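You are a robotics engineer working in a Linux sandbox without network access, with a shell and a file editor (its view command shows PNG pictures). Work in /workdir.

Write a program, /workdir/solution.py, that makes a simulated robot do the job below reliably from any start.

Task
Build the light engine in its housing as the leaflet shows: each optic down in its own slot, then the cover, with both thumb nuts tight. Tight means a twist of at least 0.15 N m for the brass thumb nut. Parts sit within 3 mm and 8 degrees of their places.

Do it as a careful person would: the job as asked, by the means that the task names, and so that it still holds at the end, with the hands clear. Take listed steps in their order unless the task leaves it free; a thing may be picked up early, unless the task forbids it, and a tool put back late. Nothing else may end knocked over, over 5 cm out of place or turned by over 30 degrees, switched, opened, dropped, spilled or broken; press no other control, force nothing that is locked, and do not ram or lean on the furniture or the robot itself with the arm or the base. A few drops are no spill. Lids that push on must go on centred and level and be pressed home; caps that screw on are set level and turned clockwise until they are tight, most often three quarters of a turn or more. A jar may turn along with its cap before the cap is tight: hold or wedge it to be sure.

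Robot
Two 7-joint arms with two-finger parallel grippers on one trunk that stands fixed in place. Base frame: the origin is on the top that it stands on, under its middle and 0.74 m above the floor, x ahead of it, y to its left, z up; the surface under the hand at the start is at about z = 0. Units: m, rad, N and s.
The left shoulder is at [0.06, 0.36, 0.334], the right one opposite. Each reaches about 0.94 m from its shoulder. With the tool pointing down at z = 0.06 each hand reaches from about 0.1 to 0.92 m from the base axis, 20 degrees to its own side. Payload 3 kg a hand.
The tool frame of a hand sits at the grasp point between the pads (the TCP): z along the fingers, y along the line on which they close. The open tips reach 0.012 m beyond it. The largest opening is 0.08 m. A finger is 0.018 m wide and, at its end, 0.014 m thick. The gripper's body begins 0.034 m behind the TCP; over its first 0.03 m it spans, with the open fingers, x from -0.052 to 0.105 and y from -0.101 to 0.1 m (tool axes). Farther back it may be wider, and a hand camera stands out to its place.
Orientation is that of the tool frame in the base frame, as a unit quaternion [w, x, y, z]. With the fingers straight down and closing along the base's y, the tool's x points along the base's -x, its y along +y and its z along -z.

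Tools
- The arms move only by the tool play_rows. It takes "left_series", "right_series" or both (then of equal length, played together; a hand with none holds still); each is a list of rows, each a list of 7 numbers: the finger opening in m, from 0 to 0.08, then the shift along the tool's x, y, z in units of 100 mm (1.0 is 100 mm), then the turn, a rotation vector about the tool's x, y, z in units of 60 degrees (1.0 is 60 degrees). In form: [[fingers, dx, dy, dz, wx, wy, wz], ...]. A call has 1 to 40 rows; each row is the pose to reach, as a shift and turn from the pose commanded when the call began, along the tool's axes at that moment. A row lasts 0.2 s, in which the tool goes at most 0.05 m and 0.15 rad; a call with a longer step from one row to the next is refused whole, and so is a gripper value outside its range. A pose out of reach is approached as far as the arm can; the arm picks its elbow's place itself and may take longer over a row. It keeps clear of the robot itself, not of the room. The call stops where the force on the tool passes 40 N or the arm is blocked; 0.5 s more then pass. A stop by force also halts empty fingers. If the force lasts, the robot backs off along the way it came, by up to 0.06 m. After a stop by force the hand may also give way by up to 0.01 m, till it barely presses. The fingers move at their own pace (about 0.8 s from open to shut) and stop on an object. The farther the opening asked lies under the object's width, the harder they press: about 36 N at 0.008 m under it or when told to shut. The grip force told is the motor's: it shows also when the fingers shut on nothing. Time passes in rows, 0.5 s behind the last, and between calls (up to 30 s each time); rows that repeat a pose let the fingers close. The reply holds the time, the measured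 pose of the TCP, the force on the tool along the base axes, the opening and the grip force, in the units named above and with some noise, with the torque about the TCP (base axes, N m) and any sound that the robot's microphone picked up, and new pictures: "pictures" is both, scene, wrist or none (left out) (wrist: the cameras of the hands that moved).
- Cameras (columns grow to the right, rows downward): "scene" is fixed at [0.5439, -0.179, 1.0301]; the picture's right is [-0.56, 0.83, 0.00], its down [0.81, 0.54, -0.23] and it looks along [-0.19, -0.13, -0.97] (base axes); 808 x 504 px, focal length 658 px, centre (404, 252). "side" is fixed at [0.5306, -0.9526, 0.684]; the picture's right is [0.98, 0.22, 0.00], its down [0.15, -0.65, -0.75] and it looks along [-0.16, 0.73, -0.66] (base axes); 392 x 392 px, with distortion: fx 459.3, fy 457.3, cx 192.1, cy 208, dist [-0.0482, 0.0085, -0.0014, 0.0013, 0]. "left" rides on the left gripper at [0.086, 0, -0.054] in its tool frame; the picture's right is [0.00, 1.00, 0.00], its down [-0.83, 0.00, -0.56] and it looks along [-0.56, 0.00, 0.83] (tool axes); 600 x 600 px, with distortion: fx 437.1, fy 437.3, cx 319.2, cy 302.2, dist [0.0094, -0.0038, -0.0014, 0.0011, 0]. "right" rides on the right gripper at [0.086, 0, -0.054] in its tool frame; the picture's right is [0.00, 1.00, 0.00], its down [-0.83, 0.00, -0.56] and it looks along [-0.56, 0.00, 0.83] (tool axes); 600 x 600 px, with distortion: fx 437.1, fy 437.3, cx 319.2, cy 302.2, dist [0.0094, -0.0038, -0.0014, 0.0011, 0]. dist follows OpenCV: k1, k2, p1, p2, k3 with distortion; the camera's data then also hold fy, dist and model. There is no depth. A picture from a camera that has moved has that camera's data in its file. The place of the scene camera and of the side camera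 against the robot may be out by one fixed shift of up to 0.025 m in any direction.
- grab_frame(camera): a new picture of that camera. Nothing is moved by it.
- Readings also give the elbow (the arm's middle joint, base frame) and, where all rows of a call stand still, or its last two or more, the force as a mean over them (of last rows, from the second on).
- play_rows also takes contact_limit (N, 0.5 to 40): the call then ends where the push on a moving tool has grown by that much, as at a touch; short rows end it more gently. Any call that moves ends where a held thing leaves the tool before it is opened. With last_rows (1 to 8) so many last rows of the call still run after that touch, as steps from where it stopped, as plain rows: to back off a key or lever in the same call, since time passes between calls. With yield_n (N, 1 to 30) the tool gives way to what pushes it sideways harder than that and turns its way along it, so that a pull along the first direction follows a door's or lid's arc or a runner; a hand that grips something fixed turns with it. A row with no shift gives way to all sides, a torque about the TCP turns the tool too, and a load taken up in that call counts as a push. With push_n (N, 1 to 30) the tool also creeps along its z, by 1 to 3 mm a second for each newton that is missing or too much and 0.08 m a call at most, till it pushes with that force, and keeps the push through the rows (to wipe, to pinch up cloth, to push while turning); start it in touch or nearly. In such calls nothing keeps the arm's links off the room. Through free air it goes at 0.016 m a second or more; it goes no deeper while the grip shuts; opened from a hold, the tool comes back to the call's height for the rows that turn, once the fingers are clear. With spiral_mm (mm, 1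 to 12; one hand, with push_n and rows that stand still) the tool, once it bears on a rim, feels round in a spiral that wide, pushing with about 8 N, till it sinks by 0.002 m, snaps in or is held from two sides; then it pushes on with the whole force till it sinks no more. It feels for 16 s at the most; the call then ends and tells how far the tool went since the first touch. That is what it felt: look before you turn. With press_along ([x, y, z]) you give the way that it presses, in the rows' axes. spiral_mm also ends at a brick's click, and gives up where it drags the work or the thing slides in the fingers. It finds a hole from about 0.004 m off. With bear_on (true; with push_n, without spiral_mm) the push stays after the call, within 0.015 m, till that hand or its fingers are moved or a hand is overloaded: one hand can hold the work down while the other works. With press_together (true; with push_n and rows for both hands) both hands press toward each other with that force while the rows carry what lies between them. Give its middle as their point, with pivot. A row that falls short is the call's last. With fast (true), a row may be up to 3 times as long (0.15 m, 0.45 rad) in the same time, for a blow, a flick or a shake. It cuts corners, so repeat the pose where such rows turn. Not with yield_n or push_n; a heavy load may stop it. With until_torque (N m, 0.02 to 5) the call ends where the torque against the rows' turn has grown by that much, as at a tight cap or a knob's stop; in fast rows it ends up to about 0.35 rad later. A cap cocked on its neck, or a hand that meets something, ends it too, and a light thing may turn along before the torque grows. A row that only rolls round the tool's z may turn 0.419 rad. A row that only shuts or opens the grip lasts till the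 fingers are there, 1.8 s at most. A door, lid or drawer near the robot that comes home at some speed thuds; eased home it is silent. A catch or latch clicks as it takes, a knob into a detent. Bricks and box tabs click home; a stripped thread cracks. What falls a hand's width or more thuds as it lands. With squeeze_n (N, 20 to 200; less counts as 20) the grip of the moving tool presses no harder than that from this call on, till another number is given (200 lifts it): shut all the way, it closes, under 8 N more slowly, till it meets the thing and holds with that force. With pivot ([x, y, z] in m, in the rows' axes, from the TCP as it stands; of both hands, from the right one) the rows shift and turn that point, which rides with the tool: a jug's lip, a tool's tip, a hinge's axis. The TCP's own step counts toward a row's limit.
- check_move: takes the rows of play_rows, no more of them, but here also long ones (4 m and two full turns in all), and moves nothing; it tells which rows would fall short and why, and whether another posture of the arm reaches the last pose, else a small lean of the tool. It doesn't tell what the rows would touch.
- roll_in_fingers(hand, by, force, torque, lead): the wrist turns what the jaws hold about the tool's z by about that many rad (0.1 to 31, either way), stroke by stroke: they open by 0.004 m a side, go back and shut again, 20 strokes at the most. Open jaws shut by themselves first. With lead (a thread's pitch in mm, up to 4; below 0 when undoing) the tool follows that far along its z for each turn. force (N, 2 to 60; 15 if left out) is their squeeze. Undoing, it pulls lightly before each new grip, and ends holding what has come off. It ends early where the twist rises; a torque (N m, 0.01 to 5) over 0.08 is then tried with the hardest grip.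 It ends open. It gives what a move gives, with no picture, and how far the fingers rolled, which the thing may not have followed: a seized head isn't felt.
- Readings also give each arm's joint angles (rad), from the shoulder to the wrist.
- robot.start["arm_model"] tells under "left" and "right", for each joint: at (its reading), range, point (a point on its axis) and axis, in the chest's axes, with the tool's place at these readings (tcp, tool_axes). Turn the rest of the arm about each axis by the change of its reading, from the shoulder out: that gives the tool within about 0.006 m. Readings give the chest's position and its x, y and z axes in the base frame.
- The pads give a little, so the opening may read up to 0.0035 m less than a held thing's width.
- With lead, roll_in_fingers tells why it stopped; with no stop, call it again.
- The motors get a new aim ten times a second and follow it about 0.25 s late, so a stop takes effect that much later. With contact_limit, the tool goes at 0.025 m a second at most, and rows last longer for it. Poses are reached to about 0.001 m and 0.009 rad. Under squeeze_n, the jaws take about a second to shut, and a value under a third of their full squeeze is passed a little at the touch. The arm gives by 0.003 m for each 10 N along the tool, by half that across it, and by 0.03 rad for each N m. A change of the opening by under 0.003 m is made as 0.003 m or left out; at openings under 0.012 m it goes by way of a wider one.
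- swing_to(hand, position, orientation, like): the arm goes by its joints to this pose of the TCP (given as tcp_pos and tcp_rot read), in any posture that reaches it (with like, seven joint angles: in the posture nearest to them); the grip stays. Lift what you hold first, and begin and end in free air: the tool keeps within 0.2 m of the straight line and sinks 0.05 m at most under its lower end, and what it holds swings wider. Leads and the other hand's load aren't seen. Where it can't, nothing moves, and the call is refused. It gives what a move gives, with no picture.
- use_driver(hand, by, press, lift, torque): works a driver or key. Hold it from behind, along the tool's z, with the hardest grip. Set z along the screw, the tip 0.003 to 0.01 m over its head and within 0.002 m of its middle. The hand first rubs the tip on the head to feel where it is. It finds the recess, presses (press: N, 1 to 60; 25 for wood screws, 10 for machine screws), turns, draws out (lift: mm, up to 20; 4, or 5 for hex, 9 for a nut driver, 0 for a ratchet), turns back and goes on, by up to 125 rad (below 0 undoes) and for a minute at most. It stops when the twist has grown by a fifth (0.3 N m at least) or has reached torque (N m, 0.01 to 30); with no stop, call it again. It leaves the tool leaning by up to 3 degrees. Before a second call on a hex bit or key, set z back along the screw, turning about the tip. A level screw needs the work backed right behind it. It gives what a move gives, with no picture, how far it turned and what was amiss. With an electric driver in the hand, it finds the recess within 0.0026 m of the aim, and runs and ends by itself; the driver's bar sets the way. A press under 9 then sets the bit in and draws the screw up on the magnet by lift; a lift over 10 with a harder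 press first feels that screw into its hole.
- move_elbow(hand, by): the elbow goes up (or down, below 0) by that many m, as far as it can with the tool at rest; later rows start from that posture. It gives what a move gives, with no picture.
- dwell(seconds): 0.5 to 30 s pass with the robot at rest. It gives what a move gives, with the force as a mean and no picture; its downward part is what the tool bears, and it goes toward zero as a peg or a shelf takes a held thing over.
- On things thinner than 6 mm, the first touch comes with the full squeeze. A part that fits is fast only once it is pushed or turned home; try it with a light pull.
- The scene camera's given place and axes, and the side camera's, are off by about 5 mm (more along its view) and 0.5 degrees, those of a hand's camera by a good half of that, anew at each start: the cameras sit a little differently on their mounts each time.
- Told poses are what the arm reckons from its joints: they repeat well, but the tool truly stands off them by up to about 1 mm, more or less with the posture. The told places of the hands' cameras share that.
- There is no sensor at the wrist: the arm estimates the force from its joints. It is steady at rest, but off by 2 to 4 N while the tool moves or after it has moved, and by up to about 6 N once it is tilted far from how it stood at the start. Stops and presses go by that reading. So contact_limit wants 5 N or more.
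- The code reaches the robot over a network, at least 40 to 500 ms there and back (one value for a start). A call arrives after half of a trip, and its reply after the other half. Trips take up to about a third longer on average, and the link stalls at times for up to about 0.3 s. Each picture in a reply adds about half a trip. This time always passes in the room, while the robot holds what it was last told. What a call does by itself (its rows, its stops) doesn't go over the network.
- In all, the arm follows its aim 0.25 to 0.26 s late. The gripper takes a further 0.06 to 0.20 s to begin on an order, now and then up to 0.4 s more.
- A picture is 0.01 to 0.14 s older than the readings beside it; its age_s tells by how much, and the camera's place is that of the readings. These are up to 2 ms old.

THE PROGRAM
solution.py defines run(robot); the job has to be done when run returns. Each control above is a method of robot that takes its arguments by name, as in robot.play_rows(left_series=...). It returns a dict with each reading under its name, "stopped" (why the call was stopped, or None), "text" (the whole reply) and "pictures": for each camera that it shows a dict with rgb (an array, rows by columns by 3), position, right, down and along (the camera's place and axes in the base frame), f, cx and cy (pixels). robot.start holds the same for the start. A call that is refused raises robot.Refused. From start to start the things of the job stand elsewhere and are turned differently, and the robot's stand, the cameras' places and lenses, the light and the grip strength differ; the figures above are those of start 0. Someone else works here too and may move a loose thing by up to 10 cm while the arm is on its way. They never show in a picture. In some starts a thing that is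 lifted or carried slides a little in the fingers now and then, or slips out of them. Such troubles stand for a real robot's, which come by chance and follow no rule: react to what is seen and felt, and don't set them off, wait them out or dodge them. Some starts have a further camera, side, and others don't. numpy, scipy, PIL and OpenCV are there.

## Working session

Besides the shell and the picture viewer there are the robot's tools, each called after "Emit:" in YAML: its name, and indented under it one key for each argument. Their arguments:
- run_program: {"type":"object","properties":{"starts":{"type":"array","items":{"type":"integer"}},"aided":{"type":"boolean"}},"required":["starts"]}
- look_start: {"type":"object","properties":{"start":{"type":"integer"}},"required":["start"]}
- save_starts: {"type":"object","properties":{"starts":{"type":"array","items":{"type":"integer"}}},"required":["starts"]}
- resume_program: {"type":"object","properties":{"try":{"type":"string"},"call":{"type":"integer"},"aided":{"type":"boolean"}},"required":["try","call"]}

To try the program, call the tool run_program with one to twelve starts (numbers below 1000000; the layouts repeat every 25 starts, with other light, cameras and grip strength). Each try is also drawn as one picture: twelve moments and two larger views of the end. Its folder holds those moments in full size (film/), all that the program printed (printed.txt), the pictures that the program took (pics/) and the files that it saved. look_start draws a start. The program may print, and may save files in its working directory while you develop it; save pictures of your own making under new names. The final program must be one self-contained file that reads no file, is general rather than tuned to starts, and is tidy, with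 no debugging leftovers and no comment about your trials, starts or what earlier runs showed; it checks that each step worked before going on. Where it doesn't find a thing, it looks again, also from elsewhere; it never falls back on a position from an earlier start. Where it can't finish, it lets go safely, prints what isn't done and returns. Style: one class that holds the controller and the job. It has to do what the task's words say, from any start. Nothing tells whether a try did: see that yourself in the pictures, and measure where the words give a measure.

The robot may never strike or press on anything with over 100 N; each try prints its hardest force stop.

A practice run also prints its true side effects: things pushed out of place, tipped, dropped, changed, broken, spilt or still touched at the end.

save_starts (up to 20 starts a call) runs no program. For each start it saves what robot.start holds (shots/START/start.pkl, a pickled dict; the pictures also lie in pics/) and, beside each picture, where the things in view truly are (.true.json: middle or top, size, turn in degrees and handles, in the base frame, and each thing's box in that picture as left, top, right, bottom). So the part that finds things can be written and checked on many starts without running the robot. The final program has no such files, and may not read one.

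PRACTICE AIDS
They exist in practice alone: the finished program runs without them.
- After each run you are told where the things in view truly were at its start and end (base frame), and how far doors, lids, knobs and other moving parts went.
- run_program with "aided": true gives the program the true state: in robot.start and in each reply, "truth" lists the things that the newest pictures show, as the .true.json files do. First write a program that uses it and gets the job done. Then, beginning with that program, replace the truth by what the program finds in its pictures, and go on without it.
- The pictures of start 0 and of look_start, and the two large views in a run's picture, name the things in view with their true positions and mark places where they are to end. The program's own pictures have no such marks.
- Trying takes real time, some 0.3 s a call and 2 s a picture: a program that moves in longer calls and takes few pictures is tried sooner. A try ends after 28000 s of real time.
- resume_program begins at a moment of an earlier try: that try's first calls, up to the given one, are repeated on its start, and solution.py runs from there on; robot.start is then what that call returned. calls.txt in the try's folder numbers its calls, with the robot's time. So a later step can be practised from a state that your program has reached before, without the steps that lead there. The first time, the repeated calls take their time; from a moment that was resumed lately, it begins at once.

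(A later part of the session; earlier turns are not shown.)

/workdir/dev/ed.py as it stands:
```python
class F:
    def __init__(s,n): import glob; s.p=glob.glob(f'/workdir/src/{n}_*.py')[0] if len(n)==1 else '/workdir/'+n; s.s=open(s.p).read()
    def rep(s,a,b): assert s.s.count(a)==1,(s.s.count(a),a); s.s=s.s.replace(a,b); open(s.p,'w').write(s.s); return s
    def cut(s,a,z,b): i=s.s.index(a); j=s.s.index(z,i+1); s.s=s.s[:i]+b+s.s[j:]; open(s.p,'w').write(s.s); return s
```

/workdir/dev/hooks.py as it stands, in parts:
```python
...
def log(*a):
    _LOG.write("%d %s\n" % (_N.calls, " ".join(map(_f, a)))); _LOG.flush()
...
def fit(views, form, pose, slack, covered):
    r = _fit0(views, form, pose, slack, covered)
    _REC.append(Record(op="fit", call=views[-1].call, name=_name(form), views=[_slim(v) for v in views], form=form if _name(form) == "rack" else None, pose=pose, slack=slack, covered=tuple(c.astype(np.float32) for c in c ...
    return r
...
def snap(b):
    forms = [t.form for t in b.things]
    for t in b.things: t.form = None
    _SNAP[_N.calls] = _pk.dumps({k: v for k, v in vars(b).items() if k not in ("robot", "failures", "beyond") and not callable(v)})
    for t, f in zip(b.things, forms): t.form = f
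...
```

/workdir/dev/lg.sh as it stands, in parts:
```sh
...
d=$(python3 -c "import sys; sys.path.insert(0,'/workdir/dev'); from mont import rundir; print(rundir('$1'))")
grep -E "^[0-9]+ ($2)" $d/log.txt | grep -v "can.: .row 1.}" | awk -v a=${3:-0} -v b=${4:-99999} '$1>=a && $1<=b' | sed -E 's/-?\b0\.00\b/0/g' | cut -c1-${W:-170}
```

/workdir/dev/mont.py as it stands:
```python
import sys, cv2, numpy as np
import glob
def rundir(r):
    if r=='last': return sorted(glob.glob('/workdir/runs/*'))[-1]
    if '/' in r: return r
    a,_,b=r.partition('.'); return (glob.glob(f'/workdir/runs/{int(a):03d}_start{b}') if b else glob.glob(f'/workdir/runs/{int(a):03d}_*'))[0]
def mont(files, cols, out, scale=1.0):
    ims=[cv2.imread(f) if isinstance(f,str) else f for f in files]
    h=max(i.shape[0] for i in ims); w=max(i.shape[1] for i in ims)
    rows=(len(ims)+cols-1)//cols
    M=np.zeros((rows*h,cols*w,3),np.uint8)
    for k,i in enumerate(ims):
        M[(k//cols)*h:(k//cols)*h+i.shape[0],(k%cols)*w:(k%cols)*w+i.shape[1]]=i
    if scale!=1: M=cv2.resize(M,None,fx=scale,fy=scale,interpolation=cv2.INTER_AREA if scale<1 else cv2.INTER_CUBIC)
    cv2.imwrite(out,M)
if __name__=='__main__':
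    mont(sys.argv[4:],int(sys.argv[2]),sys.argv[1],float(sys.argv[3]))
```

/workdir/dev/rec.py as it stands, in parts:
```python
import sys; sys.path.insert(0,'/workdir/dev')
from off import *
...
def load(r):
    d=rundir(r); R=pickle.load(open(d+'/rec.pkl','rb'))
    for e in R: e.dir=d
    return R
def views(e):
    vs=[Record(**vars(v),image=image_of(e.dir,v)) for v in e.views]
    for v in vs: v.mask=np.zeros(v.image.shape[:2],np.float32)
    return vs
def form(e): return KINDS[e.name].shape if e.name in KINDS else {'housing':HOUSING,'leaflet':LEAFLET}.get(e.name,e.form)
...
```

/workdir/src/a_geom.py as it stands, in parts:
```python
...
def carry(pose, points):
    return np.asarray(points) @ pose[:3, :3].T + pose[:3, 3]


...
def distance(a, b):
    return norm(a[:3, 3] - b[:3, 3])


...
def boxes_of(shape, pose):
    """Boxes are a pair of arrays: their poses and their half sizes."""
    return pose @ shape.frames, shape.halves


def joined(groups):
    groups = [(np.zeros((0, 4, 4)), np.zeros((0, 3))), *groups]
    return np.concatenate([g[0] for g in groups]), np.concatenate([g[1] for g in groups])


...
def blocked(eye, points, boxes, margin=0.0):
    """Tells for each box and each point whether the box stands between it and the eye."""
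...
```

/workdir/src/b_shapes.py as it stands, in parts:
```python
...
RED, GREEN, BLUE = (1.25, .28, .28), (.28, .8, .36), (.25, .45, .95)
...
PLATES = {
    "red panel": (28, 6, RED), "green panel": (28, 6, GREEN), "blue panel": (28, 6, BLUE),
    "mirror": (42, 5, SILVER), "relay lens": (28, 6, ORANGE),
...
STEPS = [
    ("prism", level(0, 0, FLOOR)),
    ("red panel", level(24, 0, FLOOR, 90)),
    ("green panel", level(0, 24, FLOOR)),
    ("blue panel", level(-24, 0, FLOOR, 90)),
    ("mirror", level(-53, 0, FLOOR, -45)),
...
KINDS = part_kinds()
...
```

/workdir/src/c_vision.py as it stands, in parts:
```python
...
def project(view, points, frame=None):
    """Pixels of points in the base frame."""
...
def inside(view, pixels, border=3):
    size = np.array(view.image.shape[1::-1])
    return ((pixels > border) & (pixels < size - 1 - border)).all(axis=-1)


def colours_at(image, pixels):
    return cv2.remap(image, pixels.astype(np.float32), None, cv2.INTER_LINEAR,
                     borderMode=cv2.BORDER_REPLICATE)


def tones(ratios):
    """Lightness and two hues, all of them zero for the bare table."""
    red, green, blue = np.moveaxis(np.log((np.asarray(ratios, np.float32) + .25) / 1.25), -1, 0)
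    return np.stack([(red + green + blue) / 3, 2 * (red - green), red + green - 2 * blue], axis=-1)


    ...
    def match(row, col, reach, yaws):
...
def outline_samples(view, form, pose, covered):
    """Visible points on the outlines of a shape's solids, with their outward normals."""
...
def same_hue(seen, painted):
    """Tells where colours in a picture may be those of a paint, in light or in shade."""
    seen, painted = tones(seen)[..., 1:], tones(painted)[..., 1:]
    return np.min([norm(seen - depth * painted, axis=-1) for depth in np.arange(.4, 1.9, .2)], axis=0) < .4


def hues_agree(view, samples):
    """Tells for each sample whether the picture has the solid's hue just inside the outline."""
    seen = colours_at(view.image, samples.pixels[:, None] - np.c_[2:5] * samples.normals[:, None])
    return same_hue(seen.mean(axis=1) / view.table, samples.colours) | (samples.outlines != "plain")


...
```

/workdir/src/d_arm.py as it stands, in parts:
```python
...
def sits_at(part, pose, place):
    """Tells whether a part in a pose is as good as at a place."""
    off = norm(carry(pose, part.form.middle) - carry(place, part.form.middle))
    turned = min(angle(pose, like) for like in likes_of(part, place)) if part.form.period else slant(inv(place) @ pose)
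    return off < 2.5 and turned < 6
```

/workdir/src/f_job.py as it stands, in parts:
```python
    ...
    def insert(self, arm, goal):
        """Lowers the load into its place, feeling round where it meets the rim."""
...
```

View /workdir/view/m1.png

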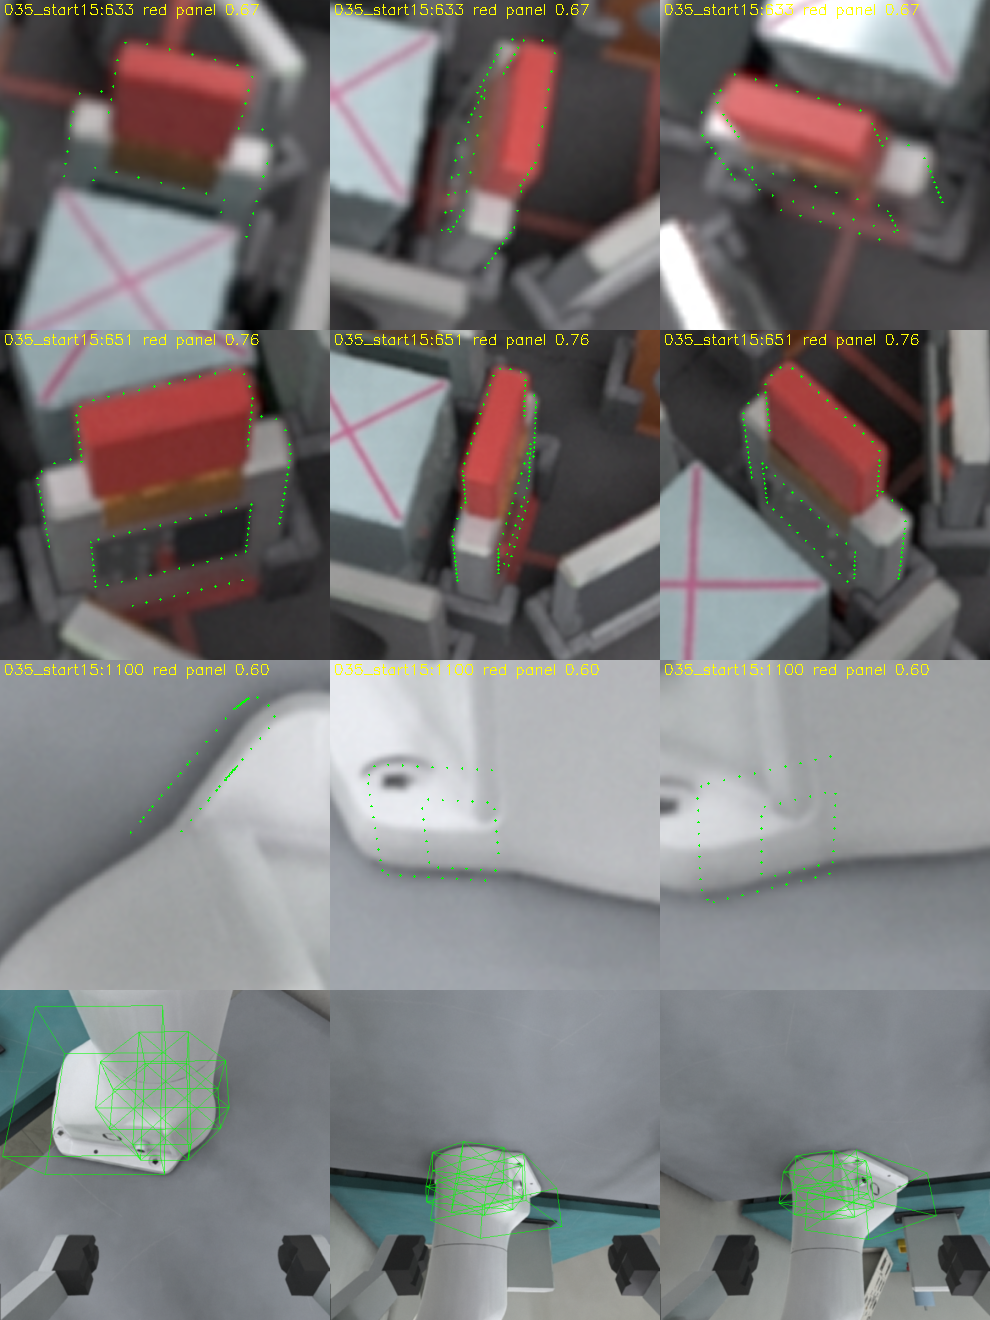

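```bash
cd /workdir && cat > /tmp/a.py <<'E'
import sys; sys.path.insert(0,'/workdir/dev')
from rec import *
import collections,re
S=collections.defaultdict(list)
for d in glob.glob('/workdir/runs/029_start*')+glob.glob('/workdir/runs/035_start*'):
    for l in open(d+'/log.txt'):
        m=re.match(r'(\d+) seat (.*) (\d) (\S+) (\S+) (\d+) \[',l)
        if m: S[m[2],m[3]].append((float(m[5]),float(m[4]),d[-11:].replace('_start','.')+':'+m[1]))
for k in sorted(S): v=sorted(S[k]); print(k,len(v),'med %.2f'%np.median([a[0] for a in v]),v[:3])
R=load('35.15')
e=[e for e in R if e.op=='fit' and e.call==651 and e.name=='red panel'][-1]
for v in views(e):
    s=outline_samples(v,form(e),e.out,joined([e.covered,v.robot])); ok=hues_agree(v,s)
    red=s.colours[:,1]<1
    seen=colours_at(v.image, s.pixels[:, None] - np.c_[2:5] * s.normals[:, None]).mean(1)/v.table
    print(v.table.round(),red.sum(),ok[red].mean().round(2),(~red).sum(),ok[~red].mean().round(2),np.median(tones(seen[red]),0).round(2),tones(RED).round(2))
E
python3 /tmp/a.py
```

```text
('blue panel', '2') 17 med 0.76 [(0.69, 0.74, '035.15:207'), (0.71, 0.77, '035.22:131'), (0.71, 0.78, '029.20:242')]
('blue panel', '3') 17 med 0.76 [(0.65, 0.83, '035.17:451'), (0.72, 0.79, '029.20:547'), (0.72, 0.8, '/029.8:509')]
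('condenser', '2') 17 med 0.79 [(0.64, 0.71, '029.12:467'), (0.72, 0.75, '035.17:371'), (0.73, 0.77, '035.19:354')]
('condenser', '3') 17 med 0.81 [(0.74, 0.83, '/029.8:509'), (0.75, 0.81, '035.15:633'), (0.75, 0.81, '035.17:451')]
('converter', '2') 17 med 0.80 [(0.73, 0.79, '035.17:390'), (0.73, 0.83, '035.19:377'), (0.75, 0.82, '035.23:426')]
('converter', '3') 17 med 0.76 [(0.7, 0.8, '035.23:511'), (0.71, 0.81, '/029.8:509'), (0.73, 0.82, '035.15:633')]
('cover', '2') 16 med 0.87 [(0.81, 0.85, '035.21:436'), (0.82, 0.84, '035.22:454'), (0.83, 0.87, '/035.5:792')]
('green panel', '2') 17 med 0.80 [(0.72, 0.8, '035.23:122'), (0.76, 0.84, '035.19:123'), (0.78, 0.83, '035.24:145')]
('green panel', '3') 17 med 0.73 [(0.64, 0.84, '035.17:451'), (0.68, 0.77, '/029.8:509'), (0.7, 0.78, '035.14:839')]
('lens array', '2') 34 med 0.87 [(0.73, 0.79, '/029.1:557'), (0.79, 0.83, '035.14:562'), (0.8, 0.84, '035.15:436')]
('lens array', '3') 34 med 0.83 [(0.73, 0.8, '035.19:432'), (0.74, 0.83, '035.15:633'), (0.76, 0.83, '035.17:451')]
('mirror', '2') 51 med 0.80 [(0.56, 0.6, '/035.5:398'), (0.61, 0.69, '035.11:367'), (0.61, 0.77, '/029.1:334')]
('mirror', '3') 51 med 0.72 [(0.6, 0.79, '035.11:638'), (0.62, 0.74, '035.14:839'), (0.62, 0.77, '035.17:451')]
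('objective', '2') 18 med 0.81 [(0.5, 0.51, '029.17:636'), (0.7, 0.72, '035.19:423'), (0.72, 0.75, '035.21:408')]
('objective', '3') 17 med 0.85 [(0.78, 0.81, '035.19:432'), (0.78, 0.83, '035.17:451'), (0.8, 0.83, '035.15:633')]
('pink splitter', '2') 17 med 0.80 [(0.7, 0.84, '035.23:244'), (0.74, 0.89, '029.13:363'), (0.74, 0.89, '035.22:230')]
('pink splitter', '3') 17 med 0.80 [(0.74, 0.86, '035.14:839'), (0.75, 0.85, '035.23:511'), (0.76, 0.85, '035.22:430')]
('prism', '2') 18 med 0.91 [(0.85, 0.89, '035.15:139'), (0.86, 0.9, '029.15:126'), (0.87, 0.94, '029.16:78')]
('prism', '3') 17 med 0.84 [(0.73, 0.79, '035.15:633'), (0.76, 0.82, '029.20:547'), (0.78, 0.84, '035.14:839')]
('red panel', '2') 17 med 0.72 [(0.68, 0.84, '035.24:126'), (0.69, 0.87, '035.22:91'), (0.7, 0.85, '029.17:294')]
('red panel', '3') 17 med 0.71 [(0.53, 0.67, '035.15:633'), (0.6, 0.81, '/029.1:787'), (0.62, 0.7, '035.17:451')]
('relay lens', '2') 17 med 0.85 [(0.8, 0.93, '/029.1:419'), (0.82, 0.94, '029.12:343'), (0.82, 0.97, '035.21:217')]
('relay lens', '3') 17 med 0.81 [(0.77, 0.95, '029.20:547'), (0.78, 0.93, '035.19:432'), (0.78, 0.95, '035.21:417')]
('ultraviolet filter', '2') 17 med 0.83 [(0.75, 0.84, '035.17:348'), (0.78, 0.9, '/029.1:646'), (0.79, 0.88, '035.19:332')]
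('ultraviolet filter', '3') 17 med 0.82 [(0.73, 0.85, '029.13:805'), (0.76, 0.92, '035.21:417'), (0.79, 0.92, '/029.8:509')]
('yellow splitter', '2') 17 med 0.76 [(0.69, 0.76, '/029.1:529'), (0.72, 0.89, '029.12:381'), (0.73, 0.85, '029.17:448')]
('yellow splitter', '3') 17 med 0.85 [(0.73, 0.87, '035.19:432'), (0.77, 0.89, '035.22:430'), (0.82, 0.9, '035.14:839')]
[159. 159. 162.] 26 1.0 45 1.0 [-0.5   1.48  0.79] [-0.51  2.08  1.04]
[159. 159. 162.] 26 1.0 66 0.76 [-0.54  1.58  0.84] [-0.51  2.08  1.04]
[159. 159. 162.] 26 1.0 71 0.87 [-0.58  1.42  0.75] [-0.51  2.08  1.04]
[159. 159. 162.] 29 1.0 78 0.88 [-0.57  1.6   0.84] [-0.51  2.08  1.04]
[159. 159. 162.] 29 1.0 71 0.69 [-0.47  1.66  0.88] [-0.51  2.08  1.04]
[159. 159. 162.] 30 1.0 67 0.99 [-0.57  1.51  0.82] [-0.51  2.08  1.04]
```

```bash
cd /workdir && cat > dev/t16.py <<'E'
# share of absent parts at their places (null distribution for check_seat)
import sys; sys.path.insert(0,'/workdir/dev')
from rec import *
import collections
S=collections.defaultdict(list)
for r in sys.argv[1:]:
    R=load(r); H=pickle.loads(list(pickle.load(open(R[0].dir+'/snap.pkl','rb')).values())[0])['housing'].pose
    done=set()
    for e in R:
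        if e.op!='fit' or len(e.views)!=2 or tuple(e.slack[:3])!=(1.5,1.5,3): continue
        i=int(np.argmin([distance(e.pose,H@p) for n,p in STEPS])); vs=views(e)
        if i>14: break
        cov=joined([e.covered,boxes_of(form(e),e.pose)])
        for n,p in STEPS[i+1:16]:
            f=fit(vs,KINDS[n].shape,H@p,(1.5,1.5,3,3,3,3),cov)
            part=Record(form=KINDS[n].shape)
            if f.count>60: S[n].append((round(float(f.share),2),round(float(f.support),2),bool(sits_at(part,f.pose,H@p))))
for n,v in S.items(): v.sort(reverse=True); print(n,len(v),'med',v[len(v)//2][0],v[:3],'sitting',[a[:2] for a in v if a[2]][:3])
E
timeout 550 python3 dev/t16.py 35.15 35.17 35.23 35.5
```

```text
red panel 4 med 0.26 [(0.3, 0.5, False), (0.26, 0.5, False), (0.26, 0.39, False)] sitting []
green panel 8 med 0.29 [(0.4, 0.59, False), (0.33, 0.49, False), (0.31, 0.39, False)] sitting [(0.29, 0.42), (0.27, 0.42)]
blue panel 12 med 0.24 [(0.4, 0.53, False), (0.36, 0.46, False), (0.28, 0.38, False)] sitting []
mirror 52 med 0.45 [(0.69, 0.74, False), (0.64, 0.71, False), (0.61, 0.7, False)] sitting [(0.6, 0.69), (0.59, 0.7), (0.58, 0.61)]
pink splitter 31 med 0.19 [(0.41, 0.68, True), (0.41, 0.6, False), (0.38, 0.52, True)] sitting [(0.41, 0.68), (0.38, 0.52), (0.33, 0.5)]
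yellow splitter 19 med 0.26 [(0.4, 0.64, True), (0.37, 0.56, True), (0.34, 0.51, True)] sitting [(0.4, 0.64), (0.37, 0.56), (0.34, 0.51)]
objective 35 med 0.27 [(0.49, 0.53, True), (0.46, 0.49, True), (0.45, 0.56, False)] sitting [(0.49, 0.53), (0.46, 0.49), (0.31, 0.32)]
relay lens 23 med 0.2 [(0.27, 0.43, False), (0.26, 0.47, False), (0.24, 0.51, True)] sitting [(0.24, 0.51), (0.23, 0.62), (0.23, 0.5)]
condenser 26 med 0.46 [(0.57, 0.79, True), (0.56, 0.66, True), (0.55, 0.66, True)] sitting [(0.57, 0.79), (0.56, 0.66), (0.55, 0.66)]
converter 26 med 0.14 [(0.27, 0.4, False), (0.26, 0.72, False), (0.26, 0.57, True)] sitting [(0.26, 0.57), (0.26, 0.56), (0.25, 0.52)]
lens array 9 med 0.54 [(0.69, 0.76, True), (0.63, 0.69, True), (0.61, 0.83, False)] sitting [(0.69, 0.76), (0.63, 0.69), (0.54, 0.58)]
ultraviolet filter 9 med 0.03 [(0.13, 0.58, False), (0.12, 0.35, True), (0.04, 0.6, False)] sitting [(0.12, 0.35)]
```

```bash
cd /workdir && cat dev/t11.sh dev/t11.py dev/off.py; cat dev/t14.py
```

```text
cd /workdir; (python3 dev/t11.py "range(0,22)" > /tmp/a.txt 2>&1 & python3 dev/t11.py "range(22,41)" > /tmp/b.txt 2>&1; wait); sort -n /tmp/a.txt /tmp/b.txt
import sys,os; os.environ['OMP_NUM_THREADS']='1'; sys.path.insert(0,'/workdir/dev')
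from drops import *
cv2.setNumThreads(1)
if 'settle' not in globals(): exec(open('/workdir/dev/hunt.py').read())
D=drops(); NEG=os.environ.get('NEG')
def scene(i):
    e=D[i]; S=pickle.loads(pickle.load(open(e.dir+'/snap.pkl','rb'))[e.call]); vs=views(e)[:3]
    rid=[p for p in S['parts'] if p.holder is not None]
    r=fit(vs,shape(RACK.solids+[s for p in rid for s in plate_solids(p.name,p.holder)]),S['rack'].pose,(2,2,.5,0,0,1),NONE)
    rack=r.pose if r.support>.6 and r.count>200 else S['rack'].pose
    parts=[boxes_of(KINDS[p.name].shape,rack@p.holder if p.holder is not None else p.pose) for p in S['parts'] if p.pose is not None or p.holder is not None]
    parts+=[boxes_of(KINDS[o.name].shape,pickle.load(open(f'/tmp/h/good{j}.pkl','rb'))) for j,o in enumerate(D[:i+bool(NEG)]) if o.run==e.run and j not in (9,39) and os.path.exists(f'/tmp/h/good{j}.pkl')]
    return vs,parts,joined([boxes_of(HOUSING,S['housing'].pose),boxes_of(RACK,rack),boxes_of(LEAFLET,S['leaflet'].pose),*parts]),S,rack
if __name__=='__main__':
  for i in eval(sys.argv[1]):
    e=D[i]
    if e.name=='cover' or e.true and norm((e.at-e.last[:3,3])[:2])>110: continue
    vs,parts,cov,S,rack=scene(i); f=KINDS[e.name].shape
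    vs=[masked(v,joined([v.robot,boxes_of(LEAFLET,S['leaflet'].pose),*[b for b in parts if b[1].max()<100]]),cov) for v in vs]
    c=e.last[:3,3]*(1,1,0)+(0,0,15); t0=time.time()
    G=[T for T in [rack@h for n,h in HOLDERS if n==e.name]+[S['housing'].pose@h for n,h in STEPS if n==e.name] if norm((T[:3,3]-c)[:2])<20]
    r=[x for x in [settle(vs,f,G+any_poses(vs,f,c,cov),cov)] if x.share]
    if not r: print(i,e.name,'NONE'); continue
    b=r[0]; err=norm(carry(b.pose,f.middle)-e.at) if e.true else -1; pickle.dump(b.pose,open(f'/tmp/h/{i}.pkl','wb'))
    if NEG: print(i,e.name[:4],'%.2f/%.0f'%(b.share,b.proof)); continue
    if err<4: pickle.dump(b.pose,open(f'/tmp/h/good{i}.pkl','wb'))
    alt=[x for x in r if (abs(x.pose[:3,2]@b.pose[:3,2]) if e.name in PLATES and 'panel' not in e.name else x.pose[:3,2]@b.pose[:3,2])<.7]
    print(i,e.name[:4],'e%.1f t%.0f/%s %.2f/%.2f'%(err,slant(b.pose),e.true and e.true['tilt'],b.share,b.support),'%.0f/%.0f'%(b.proof,alt[0].proof if alt else 0),'%.0fs'%(time.time()-t0),flush=True)
import json,glob,time,sys,pickle
for f in ('a_geom','b_shapes','c_vision','d_arm'): exec(compile(open(f'/workdir/src/{f}.py').read(),f,'exec'))
sys.path.insert(0,'/workdir/dev')
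from mont import mont
np.set_printoptions(precision=2,suppress=True,linewidth=170)
MOUNT=shift(86,0,-54); MOUNT[:3,:3]=np.array([[0,1,0],[-.827,0,-.5622],[-.5622,0,.827]]).T
NONE=joined([])
def mk(png,delta=np.eye(4),gap=80,table=None):
    p=json.load(open(png[:-4]+'.json')); im=cv2.imread(png)[...,::-1].astype(np.float32)
    T=shift(*np.array(p['position'])*1e3); T[:3,:3]=Rotation.from_matrix(np.array([p['right'],p['down'],p['along']]).T).as_matrix()
    v=Record(image=im,told=T,frame=T@delta,fx=p['f'],fy=p.get('fy',p['f']),cx=p['cx'],cy=p['cy'],dist=p.get('dist',[0]*5),robot=NONE)
    v.table=np.median(im.reshape(-1,3),0) if table is None else np.array(table,np.float32)
    if 'left' in png or 'right' in png:
        v.tool=T@inv(MOUNT); b=boxes_of(hand_shape(gap),v.tool); v.robot=(b[0][:6],b[1][:6])
    return v
def ps(T):
    e=Rotation.from_matrix(T[:3,:3]).as_euler('xyz',degrees=True); return '[%.2f %.2f %.2f | %.2f %.2f %.2f]'%(*T[:3,3],*e)
def draw(v,items,z=1,cov=NONE):
    im=cv2.resize(v.image[...,::-1].clip(0,255).astype(np.uint8),None,fx=z,fy=z,interpolation=cv2.INTER_CUBIC)
    for form,T in items:
        for p in outline_samples(v,form,T,joined([cov,v.robot])).pixels: cv2.circle(im,tuple(np.round(((p+.5)*z-.5)*4).astype(int).tolist()),3,(0,255,0),-1,8,2)
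    return im
# t14.py run call[,call] : last fit of each call, in its last three views
import sys; sys.path.insert(0,'/workdir/dev')
from drops import *
R=load(sys.argv[1]); ims=[]
for c in eval(sys.argv[2]+','):
    e=[e for e in R if e.op=='fit' and e.call==c][-6:][0]; f=form(e)
    for v in views(e)[-3:]: ims.append(cut(v,carry(e.out,f.middle),int(sys.argv[3]),1.4*np.ptp(f.points,axis=0).max()+5,[(f,e.out,e.covered)] if len(sys.argv)<6 else [],str(c)))
mont(ims,int(sys.argv[4]),'/workdir/view/m1.png')
```

```bash
cd /workdir && python3 - <<'E'
import sys; sys.path.insert(0,'dev')
from ed import F
F('c').rep('''def edge_strengths(''','''def upper_rim(piece, pose):
    """Points along the two long sides of a block's upper face."""
    frame = pose @ piece.frame
    up = np.argmax(np.abs(frame[2, :3]))
    short, long = sorted({0, 1, 2} - {up}, key=lambda axis: piece.half[axis])
    points = np.zeros((24, 3))
    points[:, [short, long]] = list(product((-1, 1), np.linspace(-1, 1, 12))) * (piece.half[[short, long]] - 2)
    points[:, up] = np.copysign(piece.half[up], frame[2, up])
    return carry(frame, points)


def painted(views, form, pose, covered):
    """The share of the rims of a shape's upper faces that is as light as its paint and of its hue."""
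    blocks = [piece for piece in form.solids if piece.outline == "plain" and not piece.round]
    shown = [np.ones(1, bool)]
    for view, piece in product(views, blocks):
        points, eye = upper_rim(piece, pose), view.frame[:3, 3]
        hidden = (blocked(eye, points, boxes_of(form, pose), -.05).any(axis=0)
                  | blocked(eye, points, joined([covered, view.robot]), 1).any(axis=0))
        pixels = project(view, points)
        seen = colours_at(view.image, pixels[None])[0] / view.table
        right = same_hue(seen, piece.colour) & (np.abs(tones(seen) - tones(piece.colour))[:, 0] < .5)
        DBG.append((tones(seen) - tones(piece.colour))[inside(view, pixels) & ~hidden, 0]) if "DBG" in globals() else 0  #DEV
        shown.append(right[inside(view, pixels) & ~hidden])
    return np.concatenate(shown).mean()


def edge_strengths(''')
F('b').rep('''                  colour=colour, outline=outline)''','''                  colour=colour, outline=outline, round=len(points) > 24)''').rep("if len(s.points) > 24 else 1","if s.round else 1")
E
cat > dev/t16.py <<'E'
# painted() for present and absent parts at their places
import sys; sys.path.insert(0,'/workdir/dev')
from rec import *
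import collections,off
S=collections.defaultdict(list)
for r in sys.argv[1:]:
    R=load(r); H=pickle.loads(list(pickle.load(open(R[0].dir+'/snap.pkl','rb')).values())[0])['housing'].pose
    for e in R:
        if e.op!='fit' or len(e.views) not in (2,3) or tuple(e.slack[:3])!=(1.5,1.5,3): continue
        i=int(np.argmin([distance(e.pose,H@p) for n,p in STEPS])); vs=views(e)
        off.DBG=[]; p=painted(vs,form(e),e.out,e.covered); S[e.name,'in'].append((round(float(p),2),round(float(np.median(np.concatenate(off.DBG))),2),r+':%d'%e.call))
        if i>14 or len(vs)>2: continue
        cov=joined([e.covered,boxes_of(form(e),e.pose)])
        for n,p in STEPS[i+1:min(16,i+3)]:
            f=fit(vs,KINDS[n].shape,H@p,(1.5,1.5,3,3,3,3),cov); off.DBG=[]
            if f.count>60: S[n,'out'].append((round(float(painted(vs,KINDS[n].shape,f.pose,cov)),2),round(float(np.median(np.concatenate(off.DBG))),2),r+':%d'%e.call))
for k in sorted(S):
    v=sorted(S[k],reverse=k[1]=='out'); print(*k,len(v),'med',v[len(v)//2][0],v[:3],'light',np.nanpercentile([a[1] for a in v],[0,50,100]))
E
timeout 570 python3 dev/t16.py 35.15 35.17 35.23 35.5 35.11 35.14 29.1 29.8 29.12 29.17 35.19 35.21 35.22 2>&1 | grep -v -i warn
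```

```text
blue panel in 26 med 0.93 [(0.47, 0.52, '29.8:509'), (0.7, 0.46, '29.1:787'), (0.74, 0.43, '29.17:754')] light [-0.13  0.15  0.52]
blue panel out 26 med 0.02 [(0.4, 0.29, '35.23:101'), (0.4, 0.23, '35.22:91'), (0.4, 0.19, '35.21:95')] light [-0.33 -0.25  0.29]
condenser in 26 med 1.0 [(0.97, 0.21, '29.1:787'), (0.99, 0.31, '29.8:509'), (1.0, -0.01, '29.12:467')] light [-0.01  0.08  0.31]
condenser out 22 med 0.82 [(0.92, 0.19, '29.8:364'), (0.88, 0.14, '29.12:425'), (0.84, 0.37, '29.17:496')] light [0.13 0.23 0.37]
converter in 26 med 1.0 [(0.27, -0.57, '29.12:487'), (0.43, -0.53, '29.8:423'), (0.47, -0.5, '35.19:377')] light [-0.57 -0.34 -0.02]
converter out 26 med 0.02 [(0.29, -0.58, '29.17:520'), (0.29, -0.63, '35.17:348'), (0.16, -0.66, '35.21:320')] light [-0.82 -0.68 -0.39]
cover in 12 med 1.0 [(1.0, -0.08, '29.1:814'), (1.0, -0.02, '35.14:915'), (1.0, 0.0, '35.11:724')] light [-0.08  0.04  0.21]
green panel in 26 med 0.95 [(0.87, 0.47, '29.8:509'), (0.9, 0.34, '29.1:787'), (0.92, -0.12, '35.15:184')] light [-0.14  0.11  0.47]
green panel out 26 med 0.03 [(0.49, 0.24, '29.12:175'), (0.32, 0.14, '35.5:220'), (0.29, 0.19, '29.1:190')] light [-0.59 -0.18  0.53]
lens array in 52 med 1.0 [(1.0, -0.09, '29.12:399'), (1.0, -0.09, '35.19:286'), (1.0, -0.08, '35.19:309')] light [-0.09  0.08  0.31]
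lens array out 26 med 0.35 [(0.6, -0.17, '29.1:529'), (0.6, -0.35, '35.21:257'), (0.6, -0.43, '35.17:283')] light [-1.17 -0.62 -0.17]
mirror in 78 med 1.0 [(0.51, -0.49, '29.8:228'), (0.51, -0.47, '29.12:283'), (0.51, -0.47, '35.15:230')] light [-0.49 -0.1   0.41]
mirror out 59 med 0.37 [(0.71, -0.29, '35.17:138'), (0.67, -0.42, '35.22:131'), (0.65, -0.37, '29.17:330')] light [-1.1  -0.74 -0.26]
objective in 27 med 1.0 [(0.55, -0.28, '29.17:636'), (1.0, -0.34, '35.14:821'), (1.0, -0.32, '35.22:412')] light [-0.34 -0.1   0.35]
pink splitter in 26 med 1.0 [(1.0, -0.09, '35.19:245'), (1.0, -0.04, '29.12:361'), (1.0, -0.02, '35.14:522')] light [-0.09  0.11  0.35]
pink splitter out 26 med 0.03 [(0.27, -0.8, '35.21:196'), (0.27, -0.81, '35.14:421'), (0.22, -0.71, '29.17:392')] light [-0.94 -0.74 -0.52]
prism in 26 med 0.92 [(0.84, -0.27, '29.12:175'), (0.84, -0.22, '35.19:79'), (0.84, -0.17, '35.11:117')] light [-0.27 -0.08  0.06]
red panel in 26 med 0.93 [(0.72, 0.4, '29.8:509'), (0.89, -0.19, '35.11:221'), (0.9, -0.21, '29.8:168')] light [-0.21  0.08  0.42]
red panel out 13 med 0.03 [(0.44, -0.28, '35.11:117'), (0.28, 0.01, '35.5:150'), (0.26, -0.09, '35.23:76')] light [-0.45 -0.19  0.13]
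relay lens in 26 med 1.0 [(0.77, 0.35, '29.1:787'), (0.82, 0.48, '29.8:509'), (0.91, 0.39, '29.17:754')] light [-0.04  0.2   0.48]
relay lens out 26 med 0.16 [(0.47, -0.26, '35.17:226'), (0.31, -0.51, '35.5:430'), (0.27, -0.34, '35.11:386')] light [-0.51 -0.39 -0.26]
ultraviolet filter in 26 med 1.0 [(0.53, 0.41, '29.17:754'), (0.53, 0.46, '29.8:509'), (0.54, 0.49, '29.1:787')] light [0.11 0.24 0.49]
ultraviolet filter out 26 med 0.02 [(0.14, -0.31, '35.19:286'), (0.02, 0.17, '29.1:557'), (0.02, 0.06, '35.17:302')] light [-0.55 -0.41  0.17]
yellow splitter in 26 med 1.0 [(0.67, 0.32, '29.1:787'), (0.68, 0.41, '29.8:509'), (0.77, 0.31, '29.17:754')] light [-0.02  0.14  0.41]
yellow splitter out 13 med 0.22 [(0.27, -0.44, '29.17:430'), (0.27, -0.56, '35.17:264'), (0.24, -0.69, '35.14:522')] light [-0.71 -0.61 -0.33]
```

```bash
cd /workdir && python3 - <<'E'
import sys; sys.path.insert(0,'dev')
from ed import F
F('c').cut('def upper_rim(','def edge_strengths(','')
E
cat > dev/elb.py <<'E'
import glob,re,sys,numpy as np
A=[]
for d in sorted(sum((glob.glob('/workdir/runs/%03d_start*'%int(r)) for r in sys.argv[2:]),[])):
    L=open(d+'/log.txt').read().splitlines()
    for i,l in enumerate(L):
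        m=re.match(r'(\d+) elbow (\w+) (\[.*?\]) (\S+) \[(\S+) (\S+) (\S+)\]',l)
        if m:
            r=next(re.match(r'\d+ raised (\[.*?\]) (\S+)',x) for x in L[i:] if ' raised ' in x)
            A.append((float(m[6]),d[-11:].replace('_start','.')+':'+m[1],np.round(eval(m[3]),1).tolist(),round(float(m[4])),np.round(eval(r[1]),1).tolist()[:3],round(float(r[2]))))
print(len(A),np.histogram([a[0] for a in A],[-999,0,200,250,300,330,360,390,999])[0])
seen={}
for a in sorted(A,reverse=True):
    k=a[1].split(':'); k=(k[0],int(k[1])//30)
    if k not in seen and len(seen)<int(sys.argv[1]): seen[k]=1; print(*a)
E
python3 dev/elb.py 32 29 35
```

```text
353 [ 77 111  50  42  20  36   6  11]
427.4 035.11:85 [2.2, -0.7, -1.1, 2.1, -0.6, 1.5, 0.8] 205 [1.0, -0.3, -0.2] 14
417.12 035.15:2266 [1.8, -0.6, -1.2, 2.9, -0.8, 0.8, -1.8] 188 [1.8, -0.6, -1.2] 188
417.07 035.15:2239 [1.6, -0.7, -1.0, 2.9, -0.5, 1.2, -2.5] 191 [0.9, -0.4, -0.2] 27
395.83 035.15:2299 [2.1, -0.6, -1.1, 2.7, -0.5, 0.9, -1.7] 165 [2.1, -0.6, -1.1] 165
381.76 035.22:529 [-0.7, 0.6, 1.9, 2.5, -0.6, 1.1, 0.5] 175 [-1.5, 0.2, 2.7] 35
373.13 035.15:1338 [1.5, -0.8, -0.5, 2.7, -0.2, 1.7, -2.0] 127 [1.2, -0.7, -0.3] 59
372.57 035.15:1260 [1.5, -0.8, -0.5, 2.7, -0.2, 1.7, -2.0] 126 [1.2, -0.7, -0.3] 61
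365.45 035.15:1258 [1.5, -0.7, -0.4, 2.7, -0.2, 1.7, -1.5] 102 [1.4, -0.7, -0.3] 74
357.62 035.15:1014 [1.3, -0.8, -0.5, 2.7, -0.2, 1.6, -2.6] 128 [1.1, -0.7, -0.3] 75
356.2 035.15:1621 [1.3, -0.8, -0.5, 2.7, -0.2, 1.6, -2.5] 127 [1.0, -0.7, -0.2] 60
351.85 035.15:1135 [1.4, -0.7, -0.4, 2.7, -0.1, 1.7, -2.0] 105 [1.0, -0.7, -0.1] 20
351.28 035.15:1619 [1.4, -0.7, -0.4, 2.7, -0.1, 1.7, -2.0] 101 [1.3, -0.7, -0.3] 75
349.97 035.14:956 [-0.2, 0.5, 1.3, 2.5, -0.9, 0.7, -3.5] 172 [-0.1, 0.4, 1.2] 133
348.04 /029.1:883 [0.2, 1.2, 1.3, 1.8, -1.0, 1.2, -1.4] 261 [0.9, 0.6, 0.3] 40
346.92 035.15:143 [1.4, -0.7, -0.5, 2.1, -0.3, 1.6, 0.3] 128 [1.0, -0.6, -0.3] 58
344.61 035.14:857 [1.6, -0.6, -0.5, 2.8, -0.4, 0.8, -1.0] 82 [1.5, -0.5, -0.3] 55
342.75 035.15:1181 [1.4, -0.7, -0.3, 2.7, -0.1, 1.7, -1.5] 77 [1.3, -0.6, -0.2] 41
342.11 035.15:1571 [1.4, -0.7, -0.3, 2.7, -0.1, 1.7, -1.5] 74 [1.3, -0.7, -0.2] 40
341.05 035.24:544 [0.1, 0.7, 1.0, 2.3, -1.0, 0.7, -3.3] 178 [0.4, 0.5, 0.7] 100
339.71 035.23:644 [0.1, 0.7, 1.0, 2.3, -1.0, 0.7, -3.4] 177 [0.4, 0.4, 0.7] 97
338.85 035.22:474 [0.1, 0.7, 1.0, 2.3, -1.0, 0.7, -3.3] 178 [0.4, 0.5, 0.7] 98
337.86 /035.5:820 [-0.1, 0.5, 1.1, 2.6, -1.1, 0.5, -3.3] 172 [0.1, 0.3, 0.9] 104
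335.69 035.15:1420 [1.2, -0.8, -0.4, 2.7, -0.1, 1.6, -2.7] 110 [0.9, -0.7, -0.1] 31
333.57 035.15:1092 [1.2, -0.8, -0.4, 2.7, -0.1, 1.6, -2.7] 109 [0.8, -0.7, -0.1] 16
332.91 035.15:1496 [1.4, -0.7, -0.3, 2.7, -0.1, 1.7, -1.6] 69 [1.2, -0.7, -0.2] 35
330.06 035.15:1842 [1.3, -0.5, -0.7, 2.9, -0.2, 1.1, -2.7] 97 [1.3, -0.5, -0.7] 97
328.88 029.16:565 [-0.0, 0.5, 1.1, 2.4, -0.8, 0.7, -2.7] 152 [0.7, 0.2, 0.4] 35
318.3 /029.8:147 [1.2, -0.6, -0.4, 2.1, -0.2, 1.6, 0.3] 99 [1.1, -0.6, -0.4] 80
316.39 035.15:1500 [1.1, -0.7, -0.4, 2.7, -0.1, 1.6, -2.8] 92 [1.0, -0.7, -0.3] 66
316.22 029.15:131 [1.2, -0.6, -0.4, 2.1, -0.2, 1.6, 0.3] 97 [1.0, -0.6, -0.3] 65
313.88 035.15:2149 [1.2, -0.5, -0.6, 2.9, -0.2, 1.1, -2.8] 80 [1.2, -0.5, -0.6] 80
308.38 029.20:610 [1.2, -0.6, -0.3, 2.3, -0.1, 1.4, 0.4] 74 [1.0, -0.6, -0.2] 43
```

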